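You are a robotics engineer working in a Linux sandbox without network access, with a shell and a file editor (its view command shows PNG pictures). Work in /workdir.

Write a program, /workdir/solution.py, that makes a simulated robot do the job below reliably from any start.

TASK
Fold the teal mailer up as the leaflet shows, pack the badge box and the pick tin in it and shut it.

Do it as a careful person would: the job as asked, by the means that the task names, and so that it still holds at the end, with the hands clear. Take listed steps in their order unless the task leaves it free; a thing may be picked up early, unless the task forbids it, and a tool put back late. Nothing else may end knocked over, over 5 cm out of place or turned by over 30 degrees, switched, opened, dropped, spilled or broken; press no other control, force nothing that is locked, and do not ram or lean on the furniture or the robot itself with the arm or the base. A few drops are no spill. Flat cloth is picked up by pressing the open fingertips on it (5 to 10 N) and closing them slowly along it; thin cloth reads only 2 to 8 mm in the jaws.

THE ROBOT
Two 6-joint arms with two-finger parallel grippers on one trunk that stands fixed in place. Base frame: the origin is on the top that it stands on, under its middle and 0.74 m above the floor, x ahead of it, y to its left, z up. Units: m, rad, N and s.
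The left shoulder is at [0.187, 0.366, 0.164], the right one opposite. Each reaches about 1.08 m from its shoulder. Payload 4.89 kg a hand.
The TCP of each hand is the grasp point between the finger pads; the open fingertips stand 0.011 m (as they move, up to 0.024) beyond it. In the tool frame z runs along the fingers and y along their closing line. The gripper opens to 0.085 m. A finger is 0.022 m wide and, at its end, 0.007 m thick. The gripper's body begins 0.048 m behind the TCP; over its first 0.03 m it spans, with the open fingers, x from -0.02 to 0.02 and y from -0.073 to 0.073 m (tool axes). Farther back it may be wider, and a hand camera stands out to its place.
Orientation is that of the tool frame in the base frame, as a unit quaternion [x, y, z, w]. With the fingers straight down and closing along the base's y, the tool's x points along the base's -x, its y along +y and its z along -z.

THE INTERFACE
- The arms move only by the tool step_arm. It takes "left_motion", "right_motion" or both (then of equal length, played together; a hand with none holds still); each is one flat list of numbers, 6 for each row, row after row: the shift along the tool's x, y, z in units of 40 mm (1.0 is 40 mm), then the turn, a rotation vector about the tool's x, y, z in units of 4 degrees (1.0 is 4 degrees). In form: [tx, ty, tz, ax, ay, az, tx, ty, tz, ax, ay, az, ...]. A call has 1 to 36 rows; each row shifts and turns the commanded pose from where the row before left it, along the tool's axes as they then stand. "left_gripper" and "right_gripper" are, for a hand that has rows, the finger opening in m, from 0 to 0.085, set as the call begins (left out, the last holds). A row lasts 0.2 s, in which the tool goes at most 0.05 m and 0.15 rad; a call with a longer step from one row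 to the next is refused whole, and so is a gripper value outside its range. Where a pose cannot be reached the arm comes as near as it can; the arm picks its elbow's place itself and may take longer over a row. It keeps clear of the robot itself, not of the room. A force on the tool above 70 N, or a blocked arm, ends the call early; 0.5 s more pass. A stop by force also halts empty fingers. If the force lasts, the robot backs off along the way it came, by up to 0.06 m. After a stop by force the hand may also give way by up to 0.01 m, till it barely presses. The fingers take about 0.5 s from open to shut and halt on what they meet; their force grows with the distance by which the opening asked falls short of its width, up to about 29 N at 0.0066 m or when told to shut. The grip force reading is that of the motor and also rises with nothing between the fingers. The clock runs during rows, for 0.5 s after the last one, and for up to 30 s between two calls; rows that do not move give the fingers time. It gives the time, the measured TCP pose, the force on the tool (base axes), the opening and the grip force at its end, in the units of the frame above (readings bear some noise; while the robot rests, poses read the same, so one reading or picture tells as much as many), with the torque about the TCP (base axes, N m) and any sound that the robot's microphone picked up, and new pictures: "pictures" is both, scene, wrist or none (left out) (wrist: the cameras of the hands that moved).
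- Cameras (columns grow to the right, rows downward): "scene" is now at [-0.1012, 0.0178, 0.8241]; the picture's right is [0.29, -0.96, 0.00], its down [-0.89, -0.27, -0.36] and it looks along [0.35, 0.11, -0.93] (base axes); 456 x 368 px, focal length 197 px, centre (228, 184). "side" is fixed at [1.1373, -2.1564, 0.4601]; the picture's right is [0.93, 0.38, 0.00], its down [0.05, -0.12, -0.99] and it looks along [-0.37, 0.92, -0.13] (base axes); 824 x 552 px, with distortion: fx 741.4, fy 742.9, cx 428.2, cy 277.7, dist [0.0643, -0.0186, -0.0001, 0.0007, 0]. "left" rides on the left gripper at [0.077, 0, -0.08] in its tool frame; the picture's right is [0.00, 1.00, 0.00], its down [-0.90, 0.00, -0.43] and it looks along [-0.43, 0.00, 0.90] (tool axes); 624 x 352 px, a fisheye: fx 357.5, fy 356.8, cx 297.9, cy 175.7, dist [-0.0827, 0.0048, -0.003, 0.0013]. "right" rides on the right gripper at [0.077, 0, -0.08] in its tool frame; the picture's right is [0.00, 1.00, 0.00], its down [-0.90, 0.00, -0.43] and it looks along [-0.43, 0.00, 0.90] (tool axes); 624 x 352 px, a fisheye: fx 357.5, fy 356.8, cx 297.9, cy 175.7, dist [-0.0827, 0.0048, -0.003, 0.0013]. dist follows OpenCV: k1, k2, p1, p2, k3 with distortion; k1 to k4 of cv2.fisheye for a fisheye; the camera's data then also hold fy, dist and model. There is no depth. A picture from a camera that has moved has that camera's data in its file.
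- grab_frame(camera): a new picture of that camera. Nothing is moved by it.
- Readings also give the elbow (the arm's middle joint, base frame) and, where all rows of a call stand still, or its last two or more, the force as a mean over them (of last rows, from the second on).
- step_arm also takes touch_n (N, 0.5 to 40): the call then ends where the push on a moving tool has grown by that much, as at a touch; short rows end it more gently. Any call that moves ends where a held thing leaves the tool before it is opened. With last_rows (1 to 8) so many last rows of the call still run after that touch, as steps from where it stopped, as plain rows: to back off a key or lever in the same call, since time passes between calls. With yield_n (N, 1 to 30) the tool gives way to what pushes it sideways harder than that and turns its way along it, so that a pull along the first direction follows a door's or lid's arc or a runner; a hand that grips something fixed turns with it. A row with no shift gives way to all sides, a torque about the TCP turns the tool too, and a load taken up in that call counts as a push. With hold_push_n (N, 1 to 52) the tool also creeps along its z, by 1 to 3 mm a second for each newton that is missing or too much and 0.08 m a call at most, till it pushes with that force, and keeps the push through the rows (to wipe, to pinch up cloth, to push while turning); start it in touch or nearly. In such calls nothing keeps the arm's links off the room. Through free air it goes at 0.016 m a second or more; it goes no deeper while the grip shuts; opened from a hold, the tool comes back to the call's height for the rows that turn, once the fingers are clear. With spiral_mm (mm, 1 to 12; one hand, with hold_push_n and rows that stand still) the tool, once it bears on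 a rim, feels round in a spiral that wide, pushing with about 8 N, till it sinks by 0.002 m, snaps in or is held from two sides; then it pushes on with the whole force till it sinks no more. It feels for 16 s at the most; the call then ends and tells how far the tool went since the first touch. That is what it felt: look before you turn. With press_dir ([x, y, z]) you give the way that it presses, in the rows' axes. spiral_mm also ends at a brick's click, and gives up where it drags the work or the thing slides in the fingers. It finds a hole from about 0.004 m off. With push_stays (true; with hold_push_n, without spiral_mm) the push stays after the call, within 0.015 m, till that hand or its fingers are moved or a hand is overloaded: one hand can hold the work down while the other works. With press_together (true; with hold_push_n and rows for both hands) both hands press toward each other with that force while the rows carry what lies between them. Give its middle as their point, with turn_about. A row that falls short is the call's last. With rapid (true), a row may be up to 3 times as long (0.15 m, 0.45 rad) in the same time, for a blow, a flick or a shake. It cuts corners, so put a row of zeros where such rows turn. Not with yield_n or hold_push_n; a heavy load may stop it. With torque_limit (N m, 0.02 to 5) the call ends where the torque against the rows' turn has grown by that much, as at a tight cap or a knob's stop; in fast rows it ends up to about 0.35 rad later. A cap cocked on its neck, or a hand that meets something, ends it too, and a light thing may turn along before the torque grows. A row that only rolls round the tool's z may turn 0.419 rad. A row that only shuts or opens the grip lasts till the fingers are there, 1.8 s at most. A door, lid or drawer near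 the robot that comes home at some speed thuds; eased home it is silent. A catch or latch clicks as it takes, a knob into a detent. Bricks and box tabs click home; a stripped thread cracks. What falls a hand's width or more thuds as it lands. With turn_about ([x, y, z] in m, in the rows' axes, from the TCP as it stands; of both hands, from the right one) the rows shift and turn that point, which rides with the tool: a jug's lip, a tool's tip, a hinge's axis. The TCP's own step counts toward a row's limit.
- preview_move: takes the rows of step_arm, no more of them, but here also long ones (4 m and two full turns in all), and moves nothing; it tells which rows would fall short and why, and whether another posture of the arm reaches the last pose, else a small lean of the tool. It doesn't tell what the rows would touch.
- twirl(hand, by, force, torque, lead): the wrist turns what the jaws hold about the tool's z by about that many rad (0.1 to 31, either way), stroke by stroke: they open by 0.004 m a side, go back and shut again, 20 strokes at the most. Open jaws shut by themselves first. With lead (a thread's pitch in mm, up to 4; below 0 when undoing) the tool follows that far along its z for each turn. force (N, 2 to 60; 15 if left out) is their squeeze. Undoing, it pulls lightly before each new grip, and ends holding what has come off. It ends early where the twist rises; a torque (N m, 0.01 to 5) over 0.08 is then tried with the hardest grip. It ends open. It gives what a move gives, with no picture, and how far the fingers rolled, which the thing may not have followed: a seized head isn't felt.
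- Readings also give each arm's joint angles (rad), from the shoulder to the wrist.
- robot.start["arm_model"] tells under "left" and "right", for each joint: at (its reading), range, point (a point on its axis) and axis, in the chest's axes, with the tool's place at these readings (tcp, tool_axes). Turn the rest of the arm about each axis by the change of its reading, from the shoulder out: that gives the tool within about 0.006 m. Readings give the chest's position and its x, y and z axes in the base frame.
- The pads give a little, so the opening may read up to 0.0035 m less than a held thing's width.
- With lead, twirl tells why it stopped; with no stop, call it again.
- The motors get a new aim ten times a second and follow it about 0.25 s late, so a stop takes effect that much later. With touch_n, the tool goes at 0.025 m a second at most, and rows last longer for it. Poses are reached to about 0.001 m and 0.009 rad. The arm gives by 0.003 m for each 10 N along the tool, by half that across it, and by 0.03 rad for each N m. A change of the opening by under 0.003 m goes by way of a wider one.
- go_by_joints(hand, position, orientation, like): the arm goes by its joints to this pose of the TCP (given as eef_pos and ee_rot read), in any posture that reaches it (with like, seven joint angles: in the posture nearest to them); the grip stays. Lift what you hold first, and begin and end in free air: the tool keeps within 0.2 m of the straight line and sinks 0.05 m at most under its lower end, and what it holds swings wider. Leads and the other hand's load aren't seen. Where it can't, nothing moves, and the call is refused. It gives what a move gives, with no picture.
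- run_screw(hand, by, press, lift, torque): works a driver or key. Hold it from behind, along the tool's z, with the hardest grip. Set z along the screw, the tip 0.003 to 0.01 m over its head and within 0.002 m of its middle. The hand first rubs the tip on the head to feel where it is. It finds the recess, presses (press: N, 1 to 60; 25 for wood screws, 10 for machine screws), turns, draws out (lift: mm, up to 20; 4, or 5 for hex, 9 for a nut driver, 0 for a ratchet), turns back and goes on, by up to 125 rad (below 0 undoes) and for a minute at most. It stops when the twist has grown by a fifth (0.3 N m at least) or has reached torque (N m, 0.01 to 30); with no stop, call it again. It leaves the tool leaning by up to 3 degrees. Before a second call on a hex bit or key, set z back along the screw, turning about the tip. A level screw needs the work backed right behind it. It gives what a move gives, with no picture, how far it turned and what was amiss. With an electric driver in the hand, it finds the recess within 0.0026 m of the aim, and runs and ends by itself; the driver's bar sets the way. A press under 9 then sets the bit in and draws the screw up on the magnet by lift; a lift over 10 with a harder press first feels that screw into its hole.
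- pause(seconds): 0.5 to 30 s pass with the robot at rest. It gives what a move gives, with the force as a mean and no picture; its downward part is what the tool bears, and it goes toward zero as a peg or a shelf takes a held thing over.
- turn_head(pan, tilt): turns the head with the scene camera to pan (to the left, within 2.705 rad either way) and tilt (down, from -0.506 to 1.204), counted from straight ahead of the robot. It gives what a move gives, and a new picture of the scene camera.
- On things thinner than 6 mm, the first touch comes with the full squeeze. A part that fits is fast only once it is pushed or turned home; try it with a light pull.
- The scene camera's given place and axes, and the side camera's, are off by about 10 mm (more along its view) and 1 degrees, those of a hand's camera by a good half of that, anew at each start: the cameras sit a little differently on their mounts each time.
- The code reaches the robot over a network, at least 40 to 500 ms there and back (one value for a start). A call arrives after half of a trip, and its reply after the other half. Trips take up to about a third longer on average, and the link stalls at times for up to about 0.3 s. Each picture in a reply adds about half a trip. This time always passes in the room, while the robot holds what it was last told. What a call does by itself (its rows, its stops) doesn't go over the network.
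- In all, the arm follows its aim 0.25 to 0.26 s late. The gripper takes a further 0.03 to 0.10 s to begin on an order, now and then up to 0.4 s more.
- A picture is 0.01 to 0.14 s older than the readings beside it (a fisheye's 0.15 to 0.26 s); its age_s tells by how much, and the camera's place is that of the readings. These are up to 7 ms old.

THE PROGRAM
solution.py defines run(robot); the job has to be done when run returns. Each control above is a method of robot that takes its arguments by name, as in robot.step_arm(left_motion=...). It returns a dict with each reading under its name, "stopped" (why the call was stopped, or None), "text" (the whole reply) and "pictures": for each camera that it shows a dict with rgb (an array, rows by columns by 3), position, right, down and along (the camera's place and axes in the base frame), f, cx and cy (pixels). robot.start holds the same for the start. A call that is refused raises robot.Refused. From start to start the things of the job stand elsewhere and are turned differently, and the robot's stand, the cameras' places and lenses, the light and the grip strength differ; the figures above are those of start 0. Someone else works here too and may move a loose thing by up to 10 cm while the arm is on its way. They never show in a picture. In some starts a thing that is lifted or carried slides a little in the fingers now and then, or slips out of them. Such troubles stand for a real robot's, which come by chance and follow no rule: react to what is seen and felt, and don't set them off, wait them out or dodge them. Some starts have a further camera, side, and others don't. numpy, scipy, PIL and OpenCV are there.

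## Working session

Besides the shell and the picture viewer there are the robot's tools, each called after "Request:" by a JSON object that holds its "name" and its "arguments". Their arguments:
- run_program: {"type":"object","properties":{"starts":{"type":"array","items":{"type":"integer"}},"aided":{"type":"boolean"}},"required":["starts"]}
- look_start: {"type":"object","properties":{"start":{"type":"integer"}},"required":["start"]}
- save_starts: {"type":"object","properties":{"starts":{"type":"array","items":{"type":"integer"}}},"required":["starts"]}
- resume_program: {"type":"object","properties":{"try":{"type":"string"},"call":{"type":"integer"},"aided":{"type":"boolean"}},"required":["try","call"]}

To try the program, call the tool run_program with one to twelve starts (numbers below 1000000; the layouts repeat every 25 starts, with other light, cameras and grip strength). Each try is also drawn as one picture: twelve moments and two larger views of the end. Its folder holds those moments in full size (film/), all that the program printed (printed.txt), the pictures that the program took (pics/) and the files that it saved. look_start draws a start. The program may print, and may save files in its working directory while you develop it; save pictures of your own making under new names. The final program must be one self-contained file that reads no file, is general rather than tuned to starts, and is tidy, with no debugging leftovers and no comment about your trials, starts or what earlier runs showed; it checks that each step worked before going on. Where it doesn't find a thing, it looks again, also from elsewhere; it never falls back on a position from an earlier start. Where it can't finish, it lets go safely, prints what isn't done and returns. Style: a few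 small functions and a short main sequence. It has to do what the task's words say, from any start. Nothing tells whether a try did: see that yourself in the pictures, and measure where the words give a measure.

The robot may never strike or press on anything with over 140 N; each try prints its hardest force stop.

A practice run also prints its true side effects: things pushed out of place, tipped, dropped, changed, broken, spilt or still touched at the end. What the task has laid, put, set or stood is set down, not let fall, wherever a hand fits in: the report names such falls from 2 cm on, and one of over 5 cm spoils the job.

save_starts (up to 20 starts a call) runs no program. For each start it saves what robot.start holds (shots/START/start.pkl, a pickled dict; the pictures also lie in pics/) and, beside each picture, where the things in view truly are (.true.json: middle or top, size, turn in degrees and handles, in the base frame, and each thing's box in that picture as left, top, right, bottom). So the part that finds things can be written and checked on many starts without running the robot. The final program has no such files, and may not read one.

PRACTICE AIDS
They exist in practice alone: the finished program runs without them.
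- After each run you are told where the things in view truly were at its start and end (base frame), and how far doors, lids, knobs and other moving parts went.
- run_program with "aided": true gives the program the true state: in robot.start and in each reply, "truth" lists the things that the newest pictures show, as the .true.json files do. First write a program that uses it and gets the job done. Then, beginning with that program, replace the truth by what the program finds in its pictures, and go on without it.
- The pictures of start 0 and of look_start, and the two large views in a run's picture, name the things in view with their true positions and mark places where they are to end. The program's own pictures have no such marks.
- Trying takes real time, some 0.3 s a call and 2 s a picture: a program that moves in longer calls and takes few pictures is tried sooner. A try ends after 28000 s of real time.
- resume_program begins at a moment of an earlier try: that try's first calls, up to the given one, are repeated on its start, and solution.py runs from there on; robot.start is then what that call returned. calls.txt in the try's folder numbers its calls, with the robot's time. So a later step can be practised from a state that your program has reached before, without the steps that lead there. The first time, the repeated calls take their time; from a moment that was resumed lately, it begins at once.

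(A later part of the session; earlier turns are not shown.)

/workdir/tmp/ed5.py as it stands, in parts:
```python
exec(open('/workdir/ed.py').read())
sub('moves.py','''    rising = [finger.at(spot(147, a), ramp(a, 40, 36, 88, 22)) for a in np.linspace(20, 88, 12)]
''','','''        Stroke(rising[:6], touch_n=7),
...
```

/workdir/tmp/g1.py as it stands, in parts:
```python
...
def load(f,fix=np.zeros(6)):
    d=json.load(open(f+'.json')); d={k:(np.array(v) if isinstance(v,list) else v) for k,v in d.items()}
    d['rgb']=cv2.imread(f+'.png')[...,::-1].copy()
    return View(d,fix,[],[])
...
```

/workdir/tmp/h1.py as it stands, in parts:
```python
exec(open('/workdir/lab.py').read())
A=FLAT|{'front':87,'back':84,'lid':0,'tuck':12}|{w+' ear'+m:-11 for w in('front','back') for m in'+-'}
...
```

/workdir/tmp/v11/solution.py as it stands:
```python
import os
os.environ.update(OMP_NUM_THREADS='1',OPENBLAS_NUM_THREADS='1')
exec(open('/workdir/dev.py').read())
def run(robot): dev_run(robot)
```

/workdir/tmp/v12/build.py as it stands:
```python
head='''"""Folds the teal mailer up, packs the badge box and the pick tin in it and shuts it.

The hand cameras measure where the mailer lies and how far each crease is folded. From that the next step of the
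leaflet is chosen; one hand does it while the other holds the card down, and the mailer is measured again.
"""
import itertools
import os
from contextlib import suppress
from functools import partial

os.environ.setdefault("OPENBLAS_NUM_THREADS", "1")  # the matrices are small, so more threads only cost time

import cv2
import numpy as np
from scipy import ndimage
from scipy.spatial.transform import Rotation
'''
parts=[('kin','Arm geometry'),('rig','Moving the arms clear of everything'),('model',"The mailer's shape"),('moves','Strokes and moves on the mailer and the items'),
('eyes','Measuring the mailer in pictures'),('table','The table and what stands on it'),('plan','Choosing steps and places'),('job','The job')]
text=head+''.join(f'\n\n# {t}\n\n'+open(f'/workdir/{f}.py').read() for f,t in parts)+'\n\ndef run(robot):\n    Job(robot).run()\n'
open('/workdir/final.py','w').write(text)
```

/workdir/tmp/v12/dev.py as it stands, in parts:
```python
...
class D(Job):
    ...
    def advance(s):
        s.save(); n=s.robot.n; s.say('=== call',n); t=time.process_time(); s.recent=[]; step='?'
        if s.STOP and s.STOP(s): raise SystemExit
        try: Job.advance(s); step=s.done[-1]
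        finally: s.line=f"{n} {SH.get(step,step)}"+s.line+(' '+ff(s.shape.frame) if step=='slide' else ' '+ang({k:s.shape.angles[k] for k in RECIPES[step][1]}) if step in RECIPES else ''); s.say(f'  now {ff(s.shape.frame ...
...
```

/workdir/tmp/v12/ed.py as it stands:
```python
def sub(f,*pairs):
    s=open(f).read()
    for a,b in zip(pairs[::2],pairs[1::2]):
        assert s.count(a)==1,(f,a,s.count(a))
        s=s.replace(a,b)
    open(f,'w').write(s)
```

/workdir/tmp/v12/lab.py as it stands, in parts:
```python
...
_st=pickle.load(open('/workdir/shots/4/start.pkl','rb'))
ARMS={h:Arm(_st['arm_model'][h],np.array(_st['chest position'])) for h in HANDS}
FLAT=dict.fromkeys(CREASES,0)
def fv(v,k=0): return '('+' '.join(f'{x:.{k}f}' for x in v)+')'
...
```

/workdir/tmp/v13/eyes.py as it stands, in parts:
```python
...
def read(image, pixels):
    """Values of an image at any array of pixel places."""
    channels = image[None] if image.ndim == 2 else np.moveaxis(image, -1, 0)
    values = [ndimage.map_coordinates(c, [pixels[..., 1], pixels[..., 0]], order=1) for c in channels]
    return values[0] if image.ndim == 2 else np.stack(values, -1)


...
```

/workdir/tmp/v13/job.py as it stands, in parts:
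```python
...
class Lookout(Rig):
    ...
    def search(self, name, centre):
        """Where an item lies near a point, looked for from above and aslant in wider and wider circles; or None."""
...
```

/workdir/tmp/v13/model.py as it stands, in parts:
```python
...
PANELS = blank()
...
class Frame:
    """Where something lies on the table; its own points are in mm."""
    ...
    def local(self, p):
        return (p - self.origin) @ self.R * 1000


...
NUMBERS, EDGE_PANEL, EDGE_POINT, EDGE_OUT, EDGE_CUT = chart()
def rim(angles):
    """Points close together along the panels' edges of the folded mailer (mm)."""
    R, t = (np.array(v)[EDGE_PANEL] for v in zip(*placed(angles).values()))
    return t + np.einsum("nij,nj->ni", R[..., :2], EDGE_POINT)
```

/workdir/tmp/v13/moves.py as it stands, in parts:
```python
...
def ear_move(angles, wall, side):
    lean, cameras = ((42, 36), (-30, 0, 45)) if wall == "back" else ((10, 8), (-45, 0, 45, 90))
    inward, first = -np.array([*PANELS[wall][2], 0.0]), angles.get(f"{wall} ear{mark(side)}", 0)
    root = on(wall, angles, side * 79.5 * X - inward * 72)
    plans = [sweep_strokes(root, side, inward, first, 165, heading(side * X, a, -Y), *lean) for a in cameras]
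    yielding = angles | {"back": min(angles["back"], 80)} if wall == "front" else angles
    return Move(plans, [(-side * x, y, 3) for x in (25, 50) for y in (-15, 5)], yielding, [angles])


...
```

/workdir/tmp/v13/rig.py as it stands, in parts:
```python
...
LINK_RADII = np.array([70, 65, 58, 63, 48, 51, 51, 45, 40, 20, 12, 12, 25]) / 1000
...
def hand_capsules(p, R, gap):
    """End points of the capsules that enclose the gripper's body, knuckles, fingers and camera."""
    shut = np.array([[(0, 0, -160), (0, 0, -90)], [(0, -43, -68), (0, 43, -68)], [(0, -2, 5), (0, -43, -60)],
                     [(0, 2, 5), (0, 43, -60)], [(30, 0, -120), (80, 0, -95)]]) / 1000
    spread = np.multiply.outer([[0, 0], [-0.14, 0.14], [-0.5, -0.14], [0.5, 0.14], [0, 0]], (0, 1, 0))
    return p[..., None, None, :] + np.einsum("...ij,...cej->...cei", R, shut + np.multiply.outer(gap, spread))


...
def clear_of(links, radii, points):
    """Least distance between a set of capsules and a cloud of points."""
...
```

```bash
cd /workdir; export OMP_NUM_THREADS=1 OPENBLAS_NUM_THREADS=1; cat > tmp/h2.py <<'E'
exec(open('/workdir/lab.py').read())
import json,glob,re,collections
A=FLAT|{'front':87,'back':87,'lid':0,'tuck':12}|{w+' ear'+m:-11 for w in('front','back') for m in'+-'}
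m=ear_move(A,'back',-1); f=Frame(0.282,0.150,77)
d=json.load(open('runs/091_start6003/pics/216_right.json')); print('right y',fv(f.R.T@d['right'],2),fv(f.local(np.array(d['position']))),[fv(p[0].poses[0][1][:,1],2) for p in m.plans])
d=json.load(open('runs/091_start6003/pics/217_left.json')); print('left y',fv(f.R.T@d['right'],2),'gaze',fv(f.R.T@d['along'],2),fv(f.local(np.array(d['position']))))
for back in (75,87,98):
  pts=rim(A|{'back':back})[EDGE_PANEL==list(PANELS).index('wing-')]/1000
  for i,pl in enumerate(m.plans):
    H=hand_capsules(*pl[1].tcp,0); r=1000*clear_of(H,LINK_RADII[8:],pts); print(back,i,fv(r[:19]))
C=collections.defaultdict(list)
for fn in sorted(glob.glob('/workdir/runs/08[4-8]_*/printed.txt')):
    steps={l.split()[0]:l for l in open(fn).read().split('\n') if re.match(r'\d+ ',l)}
    for b in open(fn.replace('printed','log')).read().split('=== call ')[1:]:
        st=steps.get(b.split()[0],'? ? ?').split()
        if st[1].startswith('eB') and (k:=re.search(r'plan (\d)',b)):
            w=re.findall(r'w[+-]=(-?\d+)',b); C[k.group(1)].append(max(map(int,w),default=0))
            if w and max(map(int,w))>8 or 'stopped' in b: print(fn[14:27],re.search(r'plan.*',b).group(0),re.search(r'now \(.*?\)',b).group(0),st[1:3],w,re.findall(r'stopped: (.{50})',b))
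print({k:(len(v),sorted(v)[-5:]) for k,v in C.items()})
E
python tmp/h2.py
```

```text
right y (0.00 1.00 0.00) (-265 91 99) ['(0.37 0.87 0.33)', '(0.00 1.00 0.00)', '(-0.53 0.71 -0.47)']
left y (-0.69 0.71 0.15) gaze (0.11 0.30 -0.95) (27 -70 159)
75 0 (11 18 23 26 26 25 24 24 27 30 38 47 51 52 52 50 47 43 41)
75 1 (10 16 22 28 33 36 37 38 40 37 38 44 49 50 50 48 45 41 36)
75 2 (1 7 14 20 27 33 39 45 49 51 53 55 56 55 54 51 47 43 39)
87 0 (19 23 26 29 31 33 31 25 20 13 16 26 37 39 39 37 34 31 30)
87 1 (18 22 26 29 31 32 33 36 36 28 22 23 29 34 37 35 32 28 22)
87 2 (-8 -2 5 12 19 25 30 36 39 39 43 43 44 43 42 39 35 31 26)
98 0 (32 34 35 36 37 37 35 31 24 8 -2 4 17 20 18 17 16 14 13)
98 1 (19 25 31 36 35 35 33 32 31 26 14 6 7 13 18 16 11 5 -1)
98 2 (4 6 8 10 13 16 20 27 30 25 25 29 29 24 23 22 20 19 14)
084_start1400 plan 0 ('(-50 -15 6)', '(0.0 -1.0 -0.1)', '(-0.15 -0.15)') now (0.273 0.060 62) ['eB+', 'l23'] ['56', '55'] []
084_start1400 plan 1 ('(50 5 4)', '(1.0 -0.0 0.0)', '(-0.00 -0.21)') now (0.299 0.153 77) ['eB-', 'r26'] ['55'] []
084_start1400 plan 2 ('(50 -15 5)', '(1.0 0.0 -0.2)', '(0.21 -0.00)') now (0.299 0.154 77) ['eB-', 'r17'] ['55'] []
084_start1401 plan 1 ('(25 5 5)', '(1.0 0.0 -0.2)', '(0.21 -0.00)') now (0.284 0.168 75) ['eB-', 'r8'] [] ['stopped in row 4 (left hand): the force on the too', 'stopped in row 4 (left hand): the force on the too']
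084_start1915 plan 1 ('(-50 5 5)', '(1.0 0.0 0.2)', '(-0.21 0.00)') now (0.304 -0.130 102) ['eB+', 'l14'] [] ['stopped in row 21 (right hand): the force on the t', 'stopped in row 21 (right hand): the force on the t']
084_start2121 plan 1 ('(50 -15 5)', '(0.7 0.7 0.2)', '(-0.15 -0.15)') now (0.318 0.158 62) ['eB-', 'r30'] [] ['stopped in row 20 (left hand): the force on the to', 'stopped in row 20 (left hand): the force on the to']
085_start3018 plan 2 ('(50 5 4)', '(1.0 -0.0 0.0)', '(-0.00 -0.21)') now (0.202 -0.073 -138) ['eB-', 'l39'] [] ['stopped in row 3 (left hand): the force on the too']
086_start3110 plan 1 ('(50 -15 3)', '(1.0 0.0 0.0)', '(-0.00 -0.00)') now (0.205 -0.042 118) ['eB-', 'r2'] ['-17'] ['stopped in row 21 (left hand): the force on the to', 'stopped in row 21 (left hand): the force on the to']
086_start3117 plan 1 ('(50 -15 3)', '(1.0 0.0 0.0)', '(-0.00 -0.00)') now (0.199 -0.035 128) ['eB-', 'r13'] [] ['stopped in row 4 (left hand): the force on the too', 'stopped in row 4 (left hand): the force on the too']
086_start3120 plan 1 ('(25 -15 6)', '(1.0 -0.0 -0.1)', '(0.15 0.15)') now (0.456 -0.078 -13) ['eB-', 'r10'] [] ['stopped in row 17 (left hand): the force on the to', 'stopped in row 17 (left hand): the force on the to']
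{'0': (67, [0, 0, 0, 0, 56]), '1': (21, [0, 0, 0, 0, 55]), '2': (12, [3, 3, 4, 5, 55])}
```

```bash
cd /workdir; export OMP_NUM_THREADS=1 OPENBLAS_NUM_THREADS=1; python - <<'E'
from ed import sub
sub('moves.py','((42, 36), (-30, 0, 45))','((42, 36), (-30, 45))')
E
python build.py; (timeout 230 python mock.py 3 17 1 10 0 2 4 5 6 7 8 9 > tmp/ma.out 2>&1 &  timeout 230 python mock.py 15 20 21 11 12 13 14 16 18 19 22 23 24 > tmp/mb.out 2>&1; wait); grep -h -v '^Step' tmp/ma.out tmp/mb.out | sed -E 's/robot [0-9]+ //; s/, [lr][0-9]+ wall[+-].*//; s/SLIDE\([^)]*\)<[0-9]+s>/S/g; s/\| \([^)]*\)//' | cut -c1-170
```

```text
17 OK slides 3 cpu 44  l24 SLIDE(0.218 -0.057 129), r14 tuck, r16 back, r18 front, r25 eB-, r18 eF-, l116 SLIDE(0.211 -0.037 57), l23 eB+, l26 eF+
1 OK slides 3 cpu 59  r53 S, l24 tuck, l14 back, r41 front, l20 eB+, l20 eF+, l94 S, r26 eB-, r35 eF-
10 OK slides 3 cpu 62  l49 S, r31 tuck, r11 back, r20 front, r27 eB-, r21 eF-, l112 SLIDE(0.201 -0.021 54), l25 eB+, l23 eF+
0 .append(f'{name[:5]}:{hand[0]}'+ff(s.items[name]))
                     ~~~~~~~~~~~~^^^^^^^^^^^^^^^^^^
  File "final.py", line 1760, in draw_out
    self.items[name] = self.locate(name, hand)
                       ~~~~~~~~~~~^^^^^^^^^^^^
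  File "final.py", line 1748, in locate
    place = self.search(name, self.aim[hand][0]) or self.search(name, self.items[name].origin)
            ~~~~~~~~~~~^^^^^^^^^^^^^^^^^^^^^^^^^
  File "final.py", line 1638, in search
    place = item_in(view, name, self.table, centre, radius, glare=glare)
TypeError: item_in() got an unexpected keyword argument 'glare'
 slides 3 cpu 45  l44 S, l25 tuck, l13 back, r41 front, l38 eB+, l18 eF+, l83 SLIDE(0.250 0.074 113), r21 eB-, r35 eF-
20 OK slides 3 cpu 61  r65 S, l34 tuck, l24 back, r5 front, r18 eB+, r25 eF+, l44 SLIDE(0.381 -0.130 -26), r9 eB-, l27 eF-
21 OK slides 1 cpu 37  l28 tuck, l31 back, r28 front, l96 S, l22 eB+, l18 eF+, r17 eB-, r41 eF-
11 OK slides 3 cpu 73  r3 S, l52 tuck, l44 S, l18 back, r16 front, l18 eB+, l17 eF+, l103 SLIDE(0.302 -0.143 114), r12 eB-, r13 eF-
```

```bash
cd /workdir; export OMP_NUM_THREADS=1 OPENBLAS_NUM_THREADS=1; grep -n "item_in" mock.py | cut -c1-200; grep -n "argv" mock.py | cut -c1-160; head -c 300 tmp/ma.out; echo; grep -c . tmp/ma.out tmp/mb.out; grep -a -n -E '^(3|15) ' tmp/ma.out tmp/mb.out | cut -c1-250
```

```text
24:def item_in(view,name,table,centre,radius,floor=0): return view.items.get(name)
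69:if __name__=='__main__' and len(sys.argv)>1:
70:    for n in sys.argv[2:]: one(int(n),int(sys.argv[1]))
Step: slide
Step: tuck
Step: back
Step: front
Step: back ear-
Step: front ear-
Step: slide
Step: back ear+
Step: front ear+
Step: wall+
Step: slide
Step: wall-
Step: pack
Step: pack
Step: pack
Step: pack
Step: wing+
Step: wing-
Step: bend
Step: shut
17 OK slides 3 robot 995 cpu 44 | (0.173 -0.079 11
tmp/ma.out:86
tmp/mb.out:55
```

```bash
cd /workdir; export OMP_NUM_THREADS=1 OPENBLAS_NUM_THREADS=1; sed -i 's/radius,floor=0): return view.items/radius,floor=0,glare=False): return view.items/' mock.py; (timeout 130 python -u mock.py 1 3 7 > tmp/ma.out 2>&1 &  timeout 130 python -u mock.py 1 15 9 > tmp/mb.out 2>&1; wait); grep -h -v '^Step' tmp/ma.out tmp/mb.out | sed -E 's/robot [0-9]+ //; s/, [lr][0-9]+ wall[+-].*//; s/SLIDE\([^)]*\)<[0-9]+s>/S/g; s/\| \([^)]*\)//' | cut -c1-170; diff final.py tmp/final_091.py
```

```text
3 OK slides 2 cpu 45  r34 S, l32 tuck, l37 back, r28 front, r24 eB-, r46 eF-, l86 SLIDE(0.274 0.131 57), l20 eB+, l14 eF+
7 OK slides 2 cpu 49  r65 S, l21 tuck, l26 back, r41 front, l21 eB+, l18 eF+, l89 S, r12 eB-, r42 eF-
15 OK slides 2 cpu 37  r25 S, r12 tuck, r21 back, r21 front, r38 eB-, r16 eF-, l76 SLIDE(0.280 -0.135 107), l9 eB+, l42 eF+
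9 OK slides 4 cpu 51  l27 SLIDE(0.227 -0.027 127), r25 tuck, l60 SLIDE(0.218 -0.059 130), r17 back, r15 front, r24 eB-, r18 eF-, l116 SLIDE(0.205 -0.031 54), l28 eB+, l24
844c844
<     lean, cameras = ((42, 36), (-30, 45)) if wall == "back" else ((10, 8), (-45, 0, 45, 90))
---
>     lean, cameras = ((42, 36), (-30, 0, 45)) if wall == "back" else ((10, 8), (-45, 0, 45, 90))
```

```bash
cd /workdir; cp final.py solution.py; cp final.py tmp/final_092.py; python -c "import ast;ast.parse(open('solution.py').read())"
```

```text
(no output)
```

Request:
{"name": "run_program", "arguments": {"starts": [7003,7009,7010,7011,7012,7014,7015,7017,7020,7022], "aided": false}}

```text
start 7003: the program ran to its end; ended at 1290 s after 620 calls; force stops 0; side effects: none; picture: runs/092_start7003/film.png
truly, at the start (base frame, m): teal mailer middle [0.221, 0.157, 0.002], turned 71.0 degrees; badge box middle [0.151, -0.234, 0.009], turned -153.0 degrees; teal mailer inside top [0.217, 0.158, 0.003], turned 71.0 degrees; pick tin middle [0.21, 0.399, 0.008], turned -170.0 degrees; teal mailer front wall middle [0.298, 0.131, 0.002], turned to 0.0 degrees (shut 90.0, open 0.0); teal mailer left front ear middle [0.264, 0.034, 0.002], turned to -0.0 degrees (shut 90.0, open 0.0); teal mailer right front ear middle [0.331, 0.228, 0.002], turned to -0.0 degrees (shut 90.0, open 0.0); teal mailer left outer wall middle [0.184, 0.05, 0.002], turned to -0.0 degrees (shut 90.0, open 0.0); teal mailer right outer wall middle [0.258, 0.264, 0.002], turned to -0.0 degrees (shut 90.0, open 0.0); teal mailer left wall top middle [0.174, 0.019, 0.002], turned to 0.0 degrees (shut 90.0, open 0.0); teal mailer right wall top middle [0.269, 0.295, 0.002], turned to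 0.0 degrees (shut 90.0, open 0.0); teal mailer left inner wall middle [0.163, -0.011, 0.002], turned to 0.0 degrees (shut 90.0, open 0.0); teal mailer right inner wall middle [0.279, 0.326, 0.002], turned to 0.0 degrees (shut 90.0, open 0.0); teal mailer back wall middle [0.143, 0.184, 0.002], turned to -0.0 degrees (shut 90.0, open 0.0); teal mailer left back ear middle [0.111, 0.086, 0.002], turned to 0.0 degrees (shut 90.0, open 0.0); teal mailer right back ear middle [0.178, 0.281, 0.002], turned to 0.0 degrees (shut 90.0, open 0.0)
truly, at the end (base frame, m): teal mailer middle [0.278, 0.089, 0.002], turned 83.0 degrees; badge box middle [0.285, 0.092, 0.012], turned -98.0 degrees; teal mailer inside top [0.274, 0.09, 0.003], turned 83.0 degrees; pick tin middle [0.284, 0.089, 0.028], turned -98.0 degrees; teal mailer left wall top middle [0.268, 0.009, 0.06], turned to 92.4 degrees (shut 90.0, open 0.0); teal mailer right wall top middle [0.289, 0.169, 0.06], turned to 93.5 degrees (shut 90.0, open 0.0); teal mailer left front ear middle [0.3, 0.005, 0.031], turned to 89.4 degrees (shut 90.0, open 0.0); teal mailer right front ear middle [0.32, 0.164, 0.031], turned to 89.4 degrees (shut 90.0, open 0.0); teal mailer left lid wing middle [0.267, 0.02, 0.037], turned to 94.9 degrees (shut 90.0, open 0.0); teal mailer left outer wall middle [0.268, 0.006, 0.031], turned to 89.5 degrees (shut 90.0, open 0.0); teal mailer right lid wing middle [0.285, 0.158, 0.037], turned to 97.0 degrees (shut 90.0, open 0.0); teal mailer left inner wall middle [0.269, 0.013, 0.031], turned to 86.9 degrees (shut 90.0, open 0.0); teal mailer right outer wall middle [0.289, 0.172, 0.031], turned to 89.5 degrees (shut 90.0, open 0.0); teal mailer right inner wall middle [0.288, 0.165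, 0.031], turned to 85.8 degrees (shut 90.0, open 0.0); teal mailer lid middle [0.276, 0.089, 0.058], turned to 93.1 degrees (shut 90.0, open 0.0); teal mailer front wall middle [0.333, 0.082, 0.031], turned to 85.1 degrees (shut 90.0, open 0.0)
truly, parts that move: teal mailer front wall turns from 90 (shut) to 0 (open) degrees: 0 at the start, 0 to 148.2 on the way, 85.1 at the end; teal mailer left front ear turns from 90 (shut) to 0 (open) degrees: -0 at the start, -27.5 to 163.8 on the way, 89.4 at the end; teal mailer right front ear turns from 90 (shut) to 0 (open) degrees: -0 at the start, -27.5 to 162.7 on the way, 89.4 at the end; teal mailer left outer wall turns from 90 (shut) to 0 (open) degrees: -0 at the start, -1.1 to 90.4 on the way, 89.5 at the end; teal mailer right outer wall turns from 90 (shut) to 0 (open) degrees: -0 at the start, -0.2 to 90.6 on the way, 89.5 at the end; teal mailer left wall top turns from 90 (shut) to 0 (open) degrees: 0 at the start, -1 to 94.1 on the way, 92.4 at the end; teal mailer right wall top turns from 90 (shut) to 0 (open) degrees: 0 at the start, -0.4 to 96.4 on the way, 93.5 at the end; teal mailer left inner wall turns from 90 (shut) to 0 (open) degrees: 0 at the start, 0 to 109.7 on the way, 86.9 at the end
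Step: slide
Step: tuck
Step: back
Step: front
Step: back ear-
Step: front ear-
Step: slide
Step: back ear+
Step: front ear+
Step: wall+
Step: slide
Step: wall-
Step: pack
Breaking off: the left hand stopped: stopped in row 1 (left hand): the force on the tool changed by as much as was asked; the commanded pose now lies on the row's line, as far along as the tool got
Step: pack
Step: pack
Step: pack
Step: wing+
Step: wing-
Step: bend
Step: shut
The mailer is folded, packed and shut.

start 7009: the program ran to its end; ended at 1374 s after 640 calls; force stops 0; side effects: none; picture: runs/092_start7009/film.png
truly, at the start (base frame, m): teal mailer middle [0.165, -0.057, 0.002], turned 65.0 degrees; badge box middle [0.203, -0.327, 0.009], turned 0.0 degrees; teal mailer inside top [0.161, -0.055, 0.003], turned 65.0 degrees; pick tin middle [0.18, 0.351, 0.008], turned 78.0 degrees; teal mailer right front ear middle [0.281, 0.002, 0.002], turned to -0.0 degrees (shut 90.0, open 0.0); teal mailer right inner wall middle [0.241, 0.105, 0.002], turned to 0.0 degrees (shut 90.0, open 0.0)
truly, at the end (base frame, m): teal mailer middle [0.223, -0.024, 0.002], turned 97.0 degrees; badge box middle [0.231, -0.019, 0.012], turned 97.0 degrees; teal mailer inside top [0.219, -0.024, 0.003], turned 97.0 degrees; pick tin middle [0.228, -0.023, 0.028], turned -83.0 degrees; teal mailer right wall top middle [0.213, 0.056, 0.06], turned to 93.3 degrees (shut 90.0, open 0.0); teal mailer left wall top middle [0.233, -0.103, 0.06], turned to 92.6 degrees (shut 90.0, open 0.0); teal mailer right front ear middle [0.244, 0.06, 0.031], turned to 89.4 degrees (shut 90.0, open 0.0); teal mailer left front ear middle [0.265, -0.099, 0.031], turned to 89.4 degrees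 (shut 90.0, open 0.0); teal mailer right lid wing middle [0.213, 0.045, 0.037], turned to 95.6 degrees (shut 90.0, open 0.0); teal mailer right outer wall middle [0.213, 0.059, 0.031], turned to 89.5 degrees (shut 90.0, open 0.0); teal mailer right inner wall middle [0.214, 0.052, 0.031], turned to 86.0 degrees (shut 90.0, open 0.0); teal mailer lid middle [0.223, -0.024, 0.058], turned to 91.3 degrees (shut 90.0, open 0.0); teal mailer left lid wing middle [0.231, -0.093, 0.037], turned to 96.5 degrees (shut 90.0, open 0.0); teal mailer front wall middle [0.277, -0.017, 0.031], turned to 85.8 degrees (shut 90.0, open 0.0); teal mailer left outer wall middle [0.234, -0.107, 0.031], turned to 89.5 degrees (shut 90.0, open 0.0); teal mailer tuck flap middle [0.273, -0.017, 0.03], turned to 88.2 degrees (shut 90.0, open 0.0)
truly, parts that move: teal mailer right front ear turns from 90 (shut) to 0 (open) degrees: -0 at the start, -27.9 to 167 on the way, 89.4 at the end; teal mailer right inner wall turns from 90 (shut) to 0 (open) degrees: 0 at the start, 0 to 106.5 on the way, 86 at the end; teal mailer right outer wall turns from 90 (shut) to 0 (open) degrees: -0 at the start, -2.6 to 90.4 on the way, 89.5 at the end; teal mailer front wall turns from 90 (shut) to 0 (open) degrees: 0 at the start, 0 to 148.6 on the way, 85.8 at the end; teal mailer right wall top turns from 90 (shut) to 0 (open) degrees: 0 at the start, -0.8 to 94.6 on the way, 93.3 at the end; teal mailer right back ear turns from 90 (shut) to 0 (open) degrees: 0 at the start, -27.7 to 154.2 on the way, 89.5 at the end; teal mailer back wall turns from 90 (shut) to 0 (open) degrees: -0 at the start, -0.2 to 148 on the way, 91.3 at the end; teal mailer left front ear turns from 90 (shut) to 0 (open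) degrees: -0 at the start, -27.9 to 163.7 on the way, 89.4 at the end
Step: slide
Step: tuck
Breaking off: the right hand stopped: stopped in row 7 (right hand): the force on the tool changed by as much as was asked; the commanded pose now lies on the row's line, as far along as the tool got
Step: tuck
Step: back
Step: front
Step: back ear-
Step: front ear-
Step: slide
Step: back ear+
Step: front ear+
Step: wall+
Step: slide
Step: wall-
Step: pack
Step: pack
Step: pack
Step: wing+
Step: wing-
Step: bend
Step: shut
The mailer is folded, packed and shut.

start 7010: the program ran to its end; ended at 1582 s after 695 calls; force stops 0; side effects: none; picture: runs/092_start7010/film.png
truly, at the start (base frame, m): teal mailer middle [0.193, -0.048, 0.002], turned 66.0 degrees; badge box middle [0.216, -0.325, 0.009], turned -43.0 degrees; teal mailer inside top [0.19, -0.047, 0.003], turned 66.0 degrees; pick tin middle [0.086, 0.295, 0.008], turned -57.0 degrees
truly, at the end (base frame, m): teal mailer middle [0.22, 0.048, 0.002], turned 81.0 degrees; badge box middle [0.227, 0.051, 0.012], turned -99.0 degrees; teal mailer inside top [0.216, 0.049, 0.003], turned 81.0 degrees; pick tin middle [0.228, 0.046, 0.028], turned 81.0 degrees; teal mailer right wall top middle [0.233, 0.128, 0.06], turned to 93.9 degrees (shut 90.0, open 0.0); teal mailer left wall top middle [0.208, -0.031, 0.06], turned to 94.2 degrees (shut 90.0, open 0.0); teal mailer right front ear middle [0.263, 0.123, 0.031], turned to 89.4 degrees (shut 90.0, open 0.0); teal mailer left front ear middle [0.239, -0.035, 0.031], turned to 89.4 degrees (shut 90.0, open 0.0); teal mailer right lid wing middle [0.23, 0.115, 0.037], turned to 102.0 degrees (shut 90.0, open 0.0); teal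 mailer left lid wing middle [0.209, -0.02, 0.037], turned to 96.3 degrees (shut 90.0, open 0.0); teal mailer right outer wall middle [0.233, 0.131, 0.031], turned to 89.5 degrees (shut 90.0, open 0.0); teal mailer left outer wall middle [0.207, -0.034, 0.031], turned to 89.5 degrees (shut 90.0, open 0.0); teal mailer right inner wall middle [0.232, 0.124, 0.031], turned to 85.4 degrees (shut 90.0, open 0.0); teal mailer left inner wall middle [0.208, -0.027, 0.031], turned to 85.1 degrees (shut 90.0, open 0.0); teal mailer lid middle [0.22, 0.049, 0.058], turned to 91.3 degrees (shut 90.0, open 0.0); teal mailer front wall middle [0.274, 0.04, 0.031], turned to 86.8 degrees (shut 90.0, open 0.0)
truly, parts that move: teal mailer right front ear turns from 90 (shut) to 0 (open) degrees: -0 at the start, -28.5 to 163.8 on the way, 89.4 at the end; teal mailer right wall top turns from 90 (shut) to 0 (open) degrees: 0 at the start, -0.2 to 96.1 on the way, 93.9 at the end; teal mailer right inner wall turns from 90 (shut) to 0 (open) degrees: 0 at the start, 0 to 105.8 on the way, 85.4 at the end; teal mailer right outer wall turns from 90 (shut) to 0 (open) degrees: -0 at the start, -0.2 to 90.4 on the way, 89.5 at the end; teal mailer front wall turns from 90 (shut) to 0 (open) degrees: 0 at the start, -0.1 to 148.9 on the way, 86.8 at the end; teal mailer right back ear turns from 90 (shut) to 0 (open) degrees: 0 at the start, -28.9 to 152.3 on the way, 89.5 at the end; teal mailer back wall turns from 90 (shut) to 0 (open) degrees: -0 at the start, -0.2 to 148.7 on the way, 91.3 at the end; teal mailer right lid wing turns from 90 (shut) to 0 (open) degrees: 0 at the start, 0 to 171.9 on the way, 102 at the end
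Step: slide
Step: tuck
Step: back
Step: front
Step: back ear+
Step: front ear+
Step: slide
Step: back ear-
Step: front ear-
Step: wall-
Step: wall-
Step: slide
Step: wall+
Step: pack
Step: drag
Step: pack
Step: pack
Step: wing+
Step: wing-
Step: bend
Step: shut
The mailer is folded, packed and shut.

start 7011: the program ran to its end; ended at 1223 s after 599 calls; force stops 0; side effects: none; picture: runs/092_start7011/film.png
truly, at the start (base frame, m): teal mailer middle [0.058, -0.15, 0.002], turned -83.0 degrees; badge box middle [0.173, 0.27, 0.009], turned -43.0 degrees; teal mailer inside top [0.062, -0.15, 0.003], turned -83.0 degrees; pick tin middle [0.253, -0.602, 0.008], turned -99.0 degrees; leaflet middle [0.55, -0.146, 0.133], turned -96.0 degrees; teal mailer tuck flap middle [0.296, -0.122, 0.002], turned to -0.0 degrees (shut 90.0, open 0.0); teal mailer left lid wing middle [0.209, -0.038, 0.002], turned to 0.0 degrees (shut 90.0, open 0.0); teal mailer lid middle [0.219, -0.131, 0.002], turned to -0.0 degrees (shut 90.0, open 0.0); blue dish towel middle [0.586, 0.285, 0.019]; teal mailer right lid wing middle [0.231, -0.224, 0.002], turned to 0.0 degrees (shut 90.0, open 0.0); teal mailer left back ear middle [0.126, -0.039, 0.002], turned to 0.0 degrees (shut 90.0, open 0.0)
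truly, at the end (base frame, m): teal mailer middle [0.371, 0.042, 0.002], turned -90.0 degrees; badge box middle [0.363, 0.042, 0.012], turned -90.0 degrees; teal mailer inside top [0.375, 0.042, 0.003], turned -90.0 degrees; pick tin middle [0.362, 0.039, 0.028], turned 90.0 degrees; teal mailer right wall top middle [0.371, -0.038, 0.06], turned to 92.0 degrees (shut 90.0, open 0.0); teal mailer left wall top middle [0.37, 0.123, 0.06], turned to 93.9 degrees (shut 90.0, open 0.0); teal mailer right front ear middle [0.339, -0.038, 0.031], turned to 89.4 degrees (shut 90.0, open 0.0); teal mailer left front ear middle [0.339, 0.122, 0.031], turned to 89.4 degrees (shut 90.0, open 0.0); teal mailer right lid wing middle [0.372, -0.027, 0.037], turned to 97.1 degrees (shut 90.0, open 0.0); teal mailer left lid wing middle [0.371, 0.112, 0.037], turned to 96.8 degrees (shut 90.0, open 0.0); teal mailer right outer wall middle [0.371, -0.041, 0.031], turned to 89.5 degrees (shut 90.0, open 0.0); teal mailer left outer wall middle [0.37, 0.126, 0.031], turned to 89.5 degrees (shut 90.0, open 0.0); teal mailer right inner wall middle [0.371, -0.034, 0.031], turned to 87.3 degrees (shut 90.0, open 0.0); teal mailer left inner wall middle [0.37, 0.119, 0.031], turned to 85.4 degrees (shut 90.0, open 0.0); teal mailer lid middle [0.371, 0.042, 0.058], turned to 91.3 degrees (shut 90.0, open 0.0); teal mailer front wall middle [0.316, 0.042, 0.031], turned to 86.3 degrees (shut 90.0, open 0.0)
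truly, parts that move: teal mailer tuck flap turns from 90 (shut) to 0 (open) degrees: -0 at the start, -0.1 to 103.3 on the way, 88.2 at the end; teal mailer left lid wing turns from 90 (shut) to 0 (open) degrees: 0 at the start, -1.4 to 165.7 on the way, 96.8 at the end; teal mailer lid turns from 90 (shut) to 0 (open) degrees: -0 at the start, -6.9 to 91.3 on the way, 91.3 at the end; teal mailer right lid wing turns from 90 (shut) to 0 (open) degrees: 0 at the start, 0 to 164.2 on the way, 97.1 at the end; teal mailer left back ear turns from 90 (shut) to 0 (open) degrees: 0 at the start, -27 to 155.9 on the way, 89.4 at the end; teal mailer back wall turns from 90 (shut) to 0 (open) degrees: -0 at the start, -0.2 to 147.8 on the way, 91.3 at the end; teal mailer right back ear turns from 90 (shut) to 0 (open) degrees: 0 at the start, -27 to 152.8 on the way, 89.5 at the end; teal mailer left outer wall turns from 90 (shut) to 0 (open) degrees: -0 at the start, -0.1 to 90.4 on the way, 89.5 at the end
Step: slide
Step: tuck
Step: slide
Step: back
Step: front
Step: back ear+
Step: front ear+
Step: slide
Step: back ear-
Step: front ear-
Step: wall-
Step: slide
Step: wall+
Step: pack
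Step: pack
Step: wing+
Step: wing-
Step: bend
Breaking off: the left hand stopped: stopped in row 16 (left hand): the arm was blocked (forearm on something outside); the commanded pose is now the measured one
Step: shut
The mailer is folded, packed and shut.

start 7012: the program ran to its end; ended at 1497 s after 682 calls; force stops 0; side effects: none; picture: runs/092_start7012/film.png
truly, at the start (base frame, m): teal mailer middle [0.234, -0.022, 0.002], turned 96.0 degrees; badge box middle [0.133, -0.303, 0.009], turned 33.0 degrees; teal mailer inside top [0.23, -0.023, 0.003], turned 96.0 degrees; pick tin middle [0.177, 0.366, 0.008], turned -170.0 degrees
truly, at the end (base frame, m): teal mailer middle [0.269, 0.106, 0.002], turned 71.0 degrees; badge box middle [0.276, 0.103, 0.012], turned 71.0 degrees; teal mailer inside top [0.265, 0.107, 0.003], turned 71.0 degrees; pick tin middle [0.276, 0.103, 0.028], turned 71.0 degrees; teal mailer left wall top middle [0.243, 0.03, 0.06], turned to 92.7 degrees (shut 90.0, open 0.0); teal mailer right wall top middle [0.295, 0.182, 0.06], turned to 94.0 degrees (shut 90.0, open 0.0); teal mailer left front ear middle [0.273, 0.02, 0.031], turned to 89.4 degrees (shut 90.0, open 0.0); teal mailer right front ear middle [0.325, 0.171, 0.031], turned to 89.4 degrees (shut 90.0, open 0.0); teal mailer left outer wall middle [0.242, 0.027, 0.031], turned to 89.5 degrees (shut 90.0, open 0.0); teal mailer left lid wing middle [0.242, 0.044, 0.037], turned to 102.2 degrees (shut 90.0, open 0.0); teal mailer right outer wall middle [0.296, 0.185, 0.031], turned to 89.5 degrees (shut 90.0, open 0.0); teal mailer right lid wing middle [0.287, 0.172, 0.037], turned to 99.1 degrees (shut 90.0, open 0.0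); teal mailer left inner wall middle [0.244, 0.034, 0.031], turned to 86.6 degrees (shut 90.0, open 0.0); teal mailer right inner wall middle [0.294, 0.178, 0.031], turned to 85.3 degrees (shut 90.0, open 0.0); teal mailer front wall middle [0.321, 0.088, 0.031], turned to 85.9 degrees (shut 90.0, open 0.0); teal mailer lid middle [0.265, 0.107, 0.058], turned to 95.2 degrees (shut 90.0, open 0.0)
truly, parts that move: teal mailer right front ear turns from 90 (shut) to 0 (open) degrees: -0 at the start, -27.8 to 163.7 on the way, 89.4 at the end; teal mailer front wall turns from 90 (shut) to 0 (open) degrees: 0 at the start, -0.3 to 148.6 on the way, 85.9 at the end; teal mailer right outer wall turns from 90 (shut) to 0 (open) degrees: -0 at the start, -0.2 to 90.4 on the way, 89.5 at the end; teal mailer right wall top turns from 90 (shut) to 0 (open) degrees: 0 at the start, -0.2 to 94.9 on the way, 94 at the end; teal mailer left front ear turns from 90 (shut) to 0 (open) degrees: -0 at the start, -27.8 to 159.7 on the way, 89.4 at the end; teal mailer right inner wall turns from 90 (shut) to 0 (open) degrees: 0 at the start, 0 to 110.5 on the way, 85.3 at the end; teal mailer right back ear turns from 90 (shut) to 0 (open) degrees: 0 at the start, -27.3 to 153.2 on the way, 89.4 at the end; teal mailer left outer wall turns from 90 (shut) to 0 (open) degrees: -0 at the start, -0.9 to 90.4 on the way, 89.5 at the end
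Step: slide
Step: tuck
Step: back
Step: front
Step: back ear+
Step: front ear+
Step: slide
Step: slide
Step: back ear-
Step: front ear-
Step: wall+
Step: wall-
Step: pack
Step: pack
Step: pack
Breaking off: the pick tin is not where the hand can pick it up
Step: drag
Step: slide
Step: pack
Step: pack
Step: wing+
Step: wing-
Step: bend
Step: shut
The mailer is folded, packed and shut.

start 7014: the program ran to its end; ended at 1059 s after 555 calls; force stops 0; side effects: none; picture: runs/092_start7014/film.png
truly, at the start (base frame, m): teal mailer middle [0.295, -0.065, 0.002], turned 111.0 degrees; badge box middle [0.276, -0.401, 0.009], turned 9.0 degrees; teal mailer inside top [0.292, -0.067, 0.003], turned 111.0 degrees; pick tin middle [0.171, 0.26, 0.008], turned -1.0 degrees; teal mailer left inner wall middle [0.359, -0.232, 0.002], turned to 0.0 degrees (shut 90.0, open 0.0); teal mailer front wall middle [0.372, -0.036, 0.002], turned to 0.0 degrees (shut 90.0, open 0.0); teal mailer left front ear middle [0.407, -0.133, 0.002], turned to -0.0 degrees (shut 90.0, open 0.0); teal mailer left wall top middle [0.347, -0.202, 0.002], turned to 0.0 degrees (shut 90.0, open 0.0); teal mailer right front ear middle [0.334, 0.06, 0.002], turned to -0.0 degrees (shut 90.0, open 0.0); teal mailer left outer wall middle [0.335, -0.171, 0.002], turned to -0.0 degrees (shut 90.0, open 0.0); teal mailer left back ear middle [0.257, -0.19, 0.002], turned to 0.0 degrees (shut 90.0, open 0.0)
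truly, at the end (base frame, m): teal mailer middle [0.33, -0.131, 0.002], turned 103.0 degrees; badge box middle [0.335, -0.129, 0.012], turned 103.0 degrees; teal mailer inside top [0.326, -0.132, 0.003], turned 103.0 degrees; pick tin middle [0.334, -0.131, 0.028], turned -77.0 degrees; teal mailer left wall top middle [0.349, -0.209, 0.061], turned to 90.2 degrees (shut 90.0, open 0.0); teal mailer right wall top middle [0.312, -0.053, 0.06], turned to 93.7 degrees (shut 90.0, open 0.0); teal mailer left front ear middle [0.38, -0.202, 0.032], turned to 89.4 degrees (shut 90.0, open 0.0); teal mailer right front ear middle [0.343, -0.046, 0.032], turned to 89.4 degrees (shut 90.0, open 0.0); teal mailer left lid wing middle [0.345, -0.199, 0.037], turned to 96.3 degrees (shut 90.0, open 0.0); teal mailer left outer wall middle [0.349, -0.212, 0.031], turned to 89.5 degrees (shut 90.0, open 0.0); teal mailer left inner wall middle [0.348, -0.205, 0.032], turned to 89.1 degrees (shut 90.0, open 0.0); teal mailer right lid wing middle [0.313, -0.063, 0.037], turned to 95.0 degrees (shut 90.0, open 0.0); teal mailer right outer wall middle [0.311, -0.05, 0.031], turned to 89.5 degrees (shut 90.0, open 0.0); teal mailer lid middle [0.33, -0.131, 0.058], turned to 91.3 degrees (shut 90.0, open 0.0); teal mailer right inner wall middle [0.313, -0.057, 0.031], turned to 85.6 degrees (shut 90.0, open 0.0); teal mailer front wall middle [0.384, -0.118, 0.031], turned to 85.0 degrees (shut 90.0, open 0.0)
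truly, parts that move: teal mailer left inner wall turns from 90 (shut) to 0 (open) degrees: 0 at the start, 0 to 107 on the way, 89.1 at the end; teal mailer front wall turns from 90 (shut) to 0 (open) degrees: 0 at the start, 0 to 148.8 on the way, 85 at the end; teal mailer left front ear turns from 90 (shut) to 0 (open) degrees: -0 at the start, -28.1 to 164.5 on the way, 89.4 at the end; teal mailer left wall top turns from 90 (shut) to 0 (open) degrees: 0 at the start, -0.1 to 92.9 on the way, 90.2 at the end; teal mailer right front ear turns from 90 (shut) to 0 (open) degrees: -0 at the start, -28.1 to 158.7 on the way, 89.4 at the end; teal mailer left outer wall turns from 90 (shut) to 0 (open) degrees: -0 at the start, -0.1 to 90.4 on the way, 89.5 at the end; teal mailer left back ear turns from 90 (shut) to 0 (open) degrees: 0 at the start, -27.8 to 154.2 on the way, 89.4 at the end; teal mailer right outer wall turns from 90 (shut) to 0 (open) degrees: -0 at the start, -0.2 to 90.5 on the way, 89.5 at the end
Step: tuck
Step: back
Step: front
Step: back ear-
Step: front ear-
Step: slide
Step: back ear+
Step: front ear+
Step: wall+
Step: wall-
Step: pack
Step: pack
Step: wing+
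Step: wing-
Step: bend
Step: shut
The mailer is folded, packed and shut.

start 7015: the program ran to its end; ended at 1419 s after 664 calls; force stops 0; side effects: none; picture: runs/092_start7015/film.png
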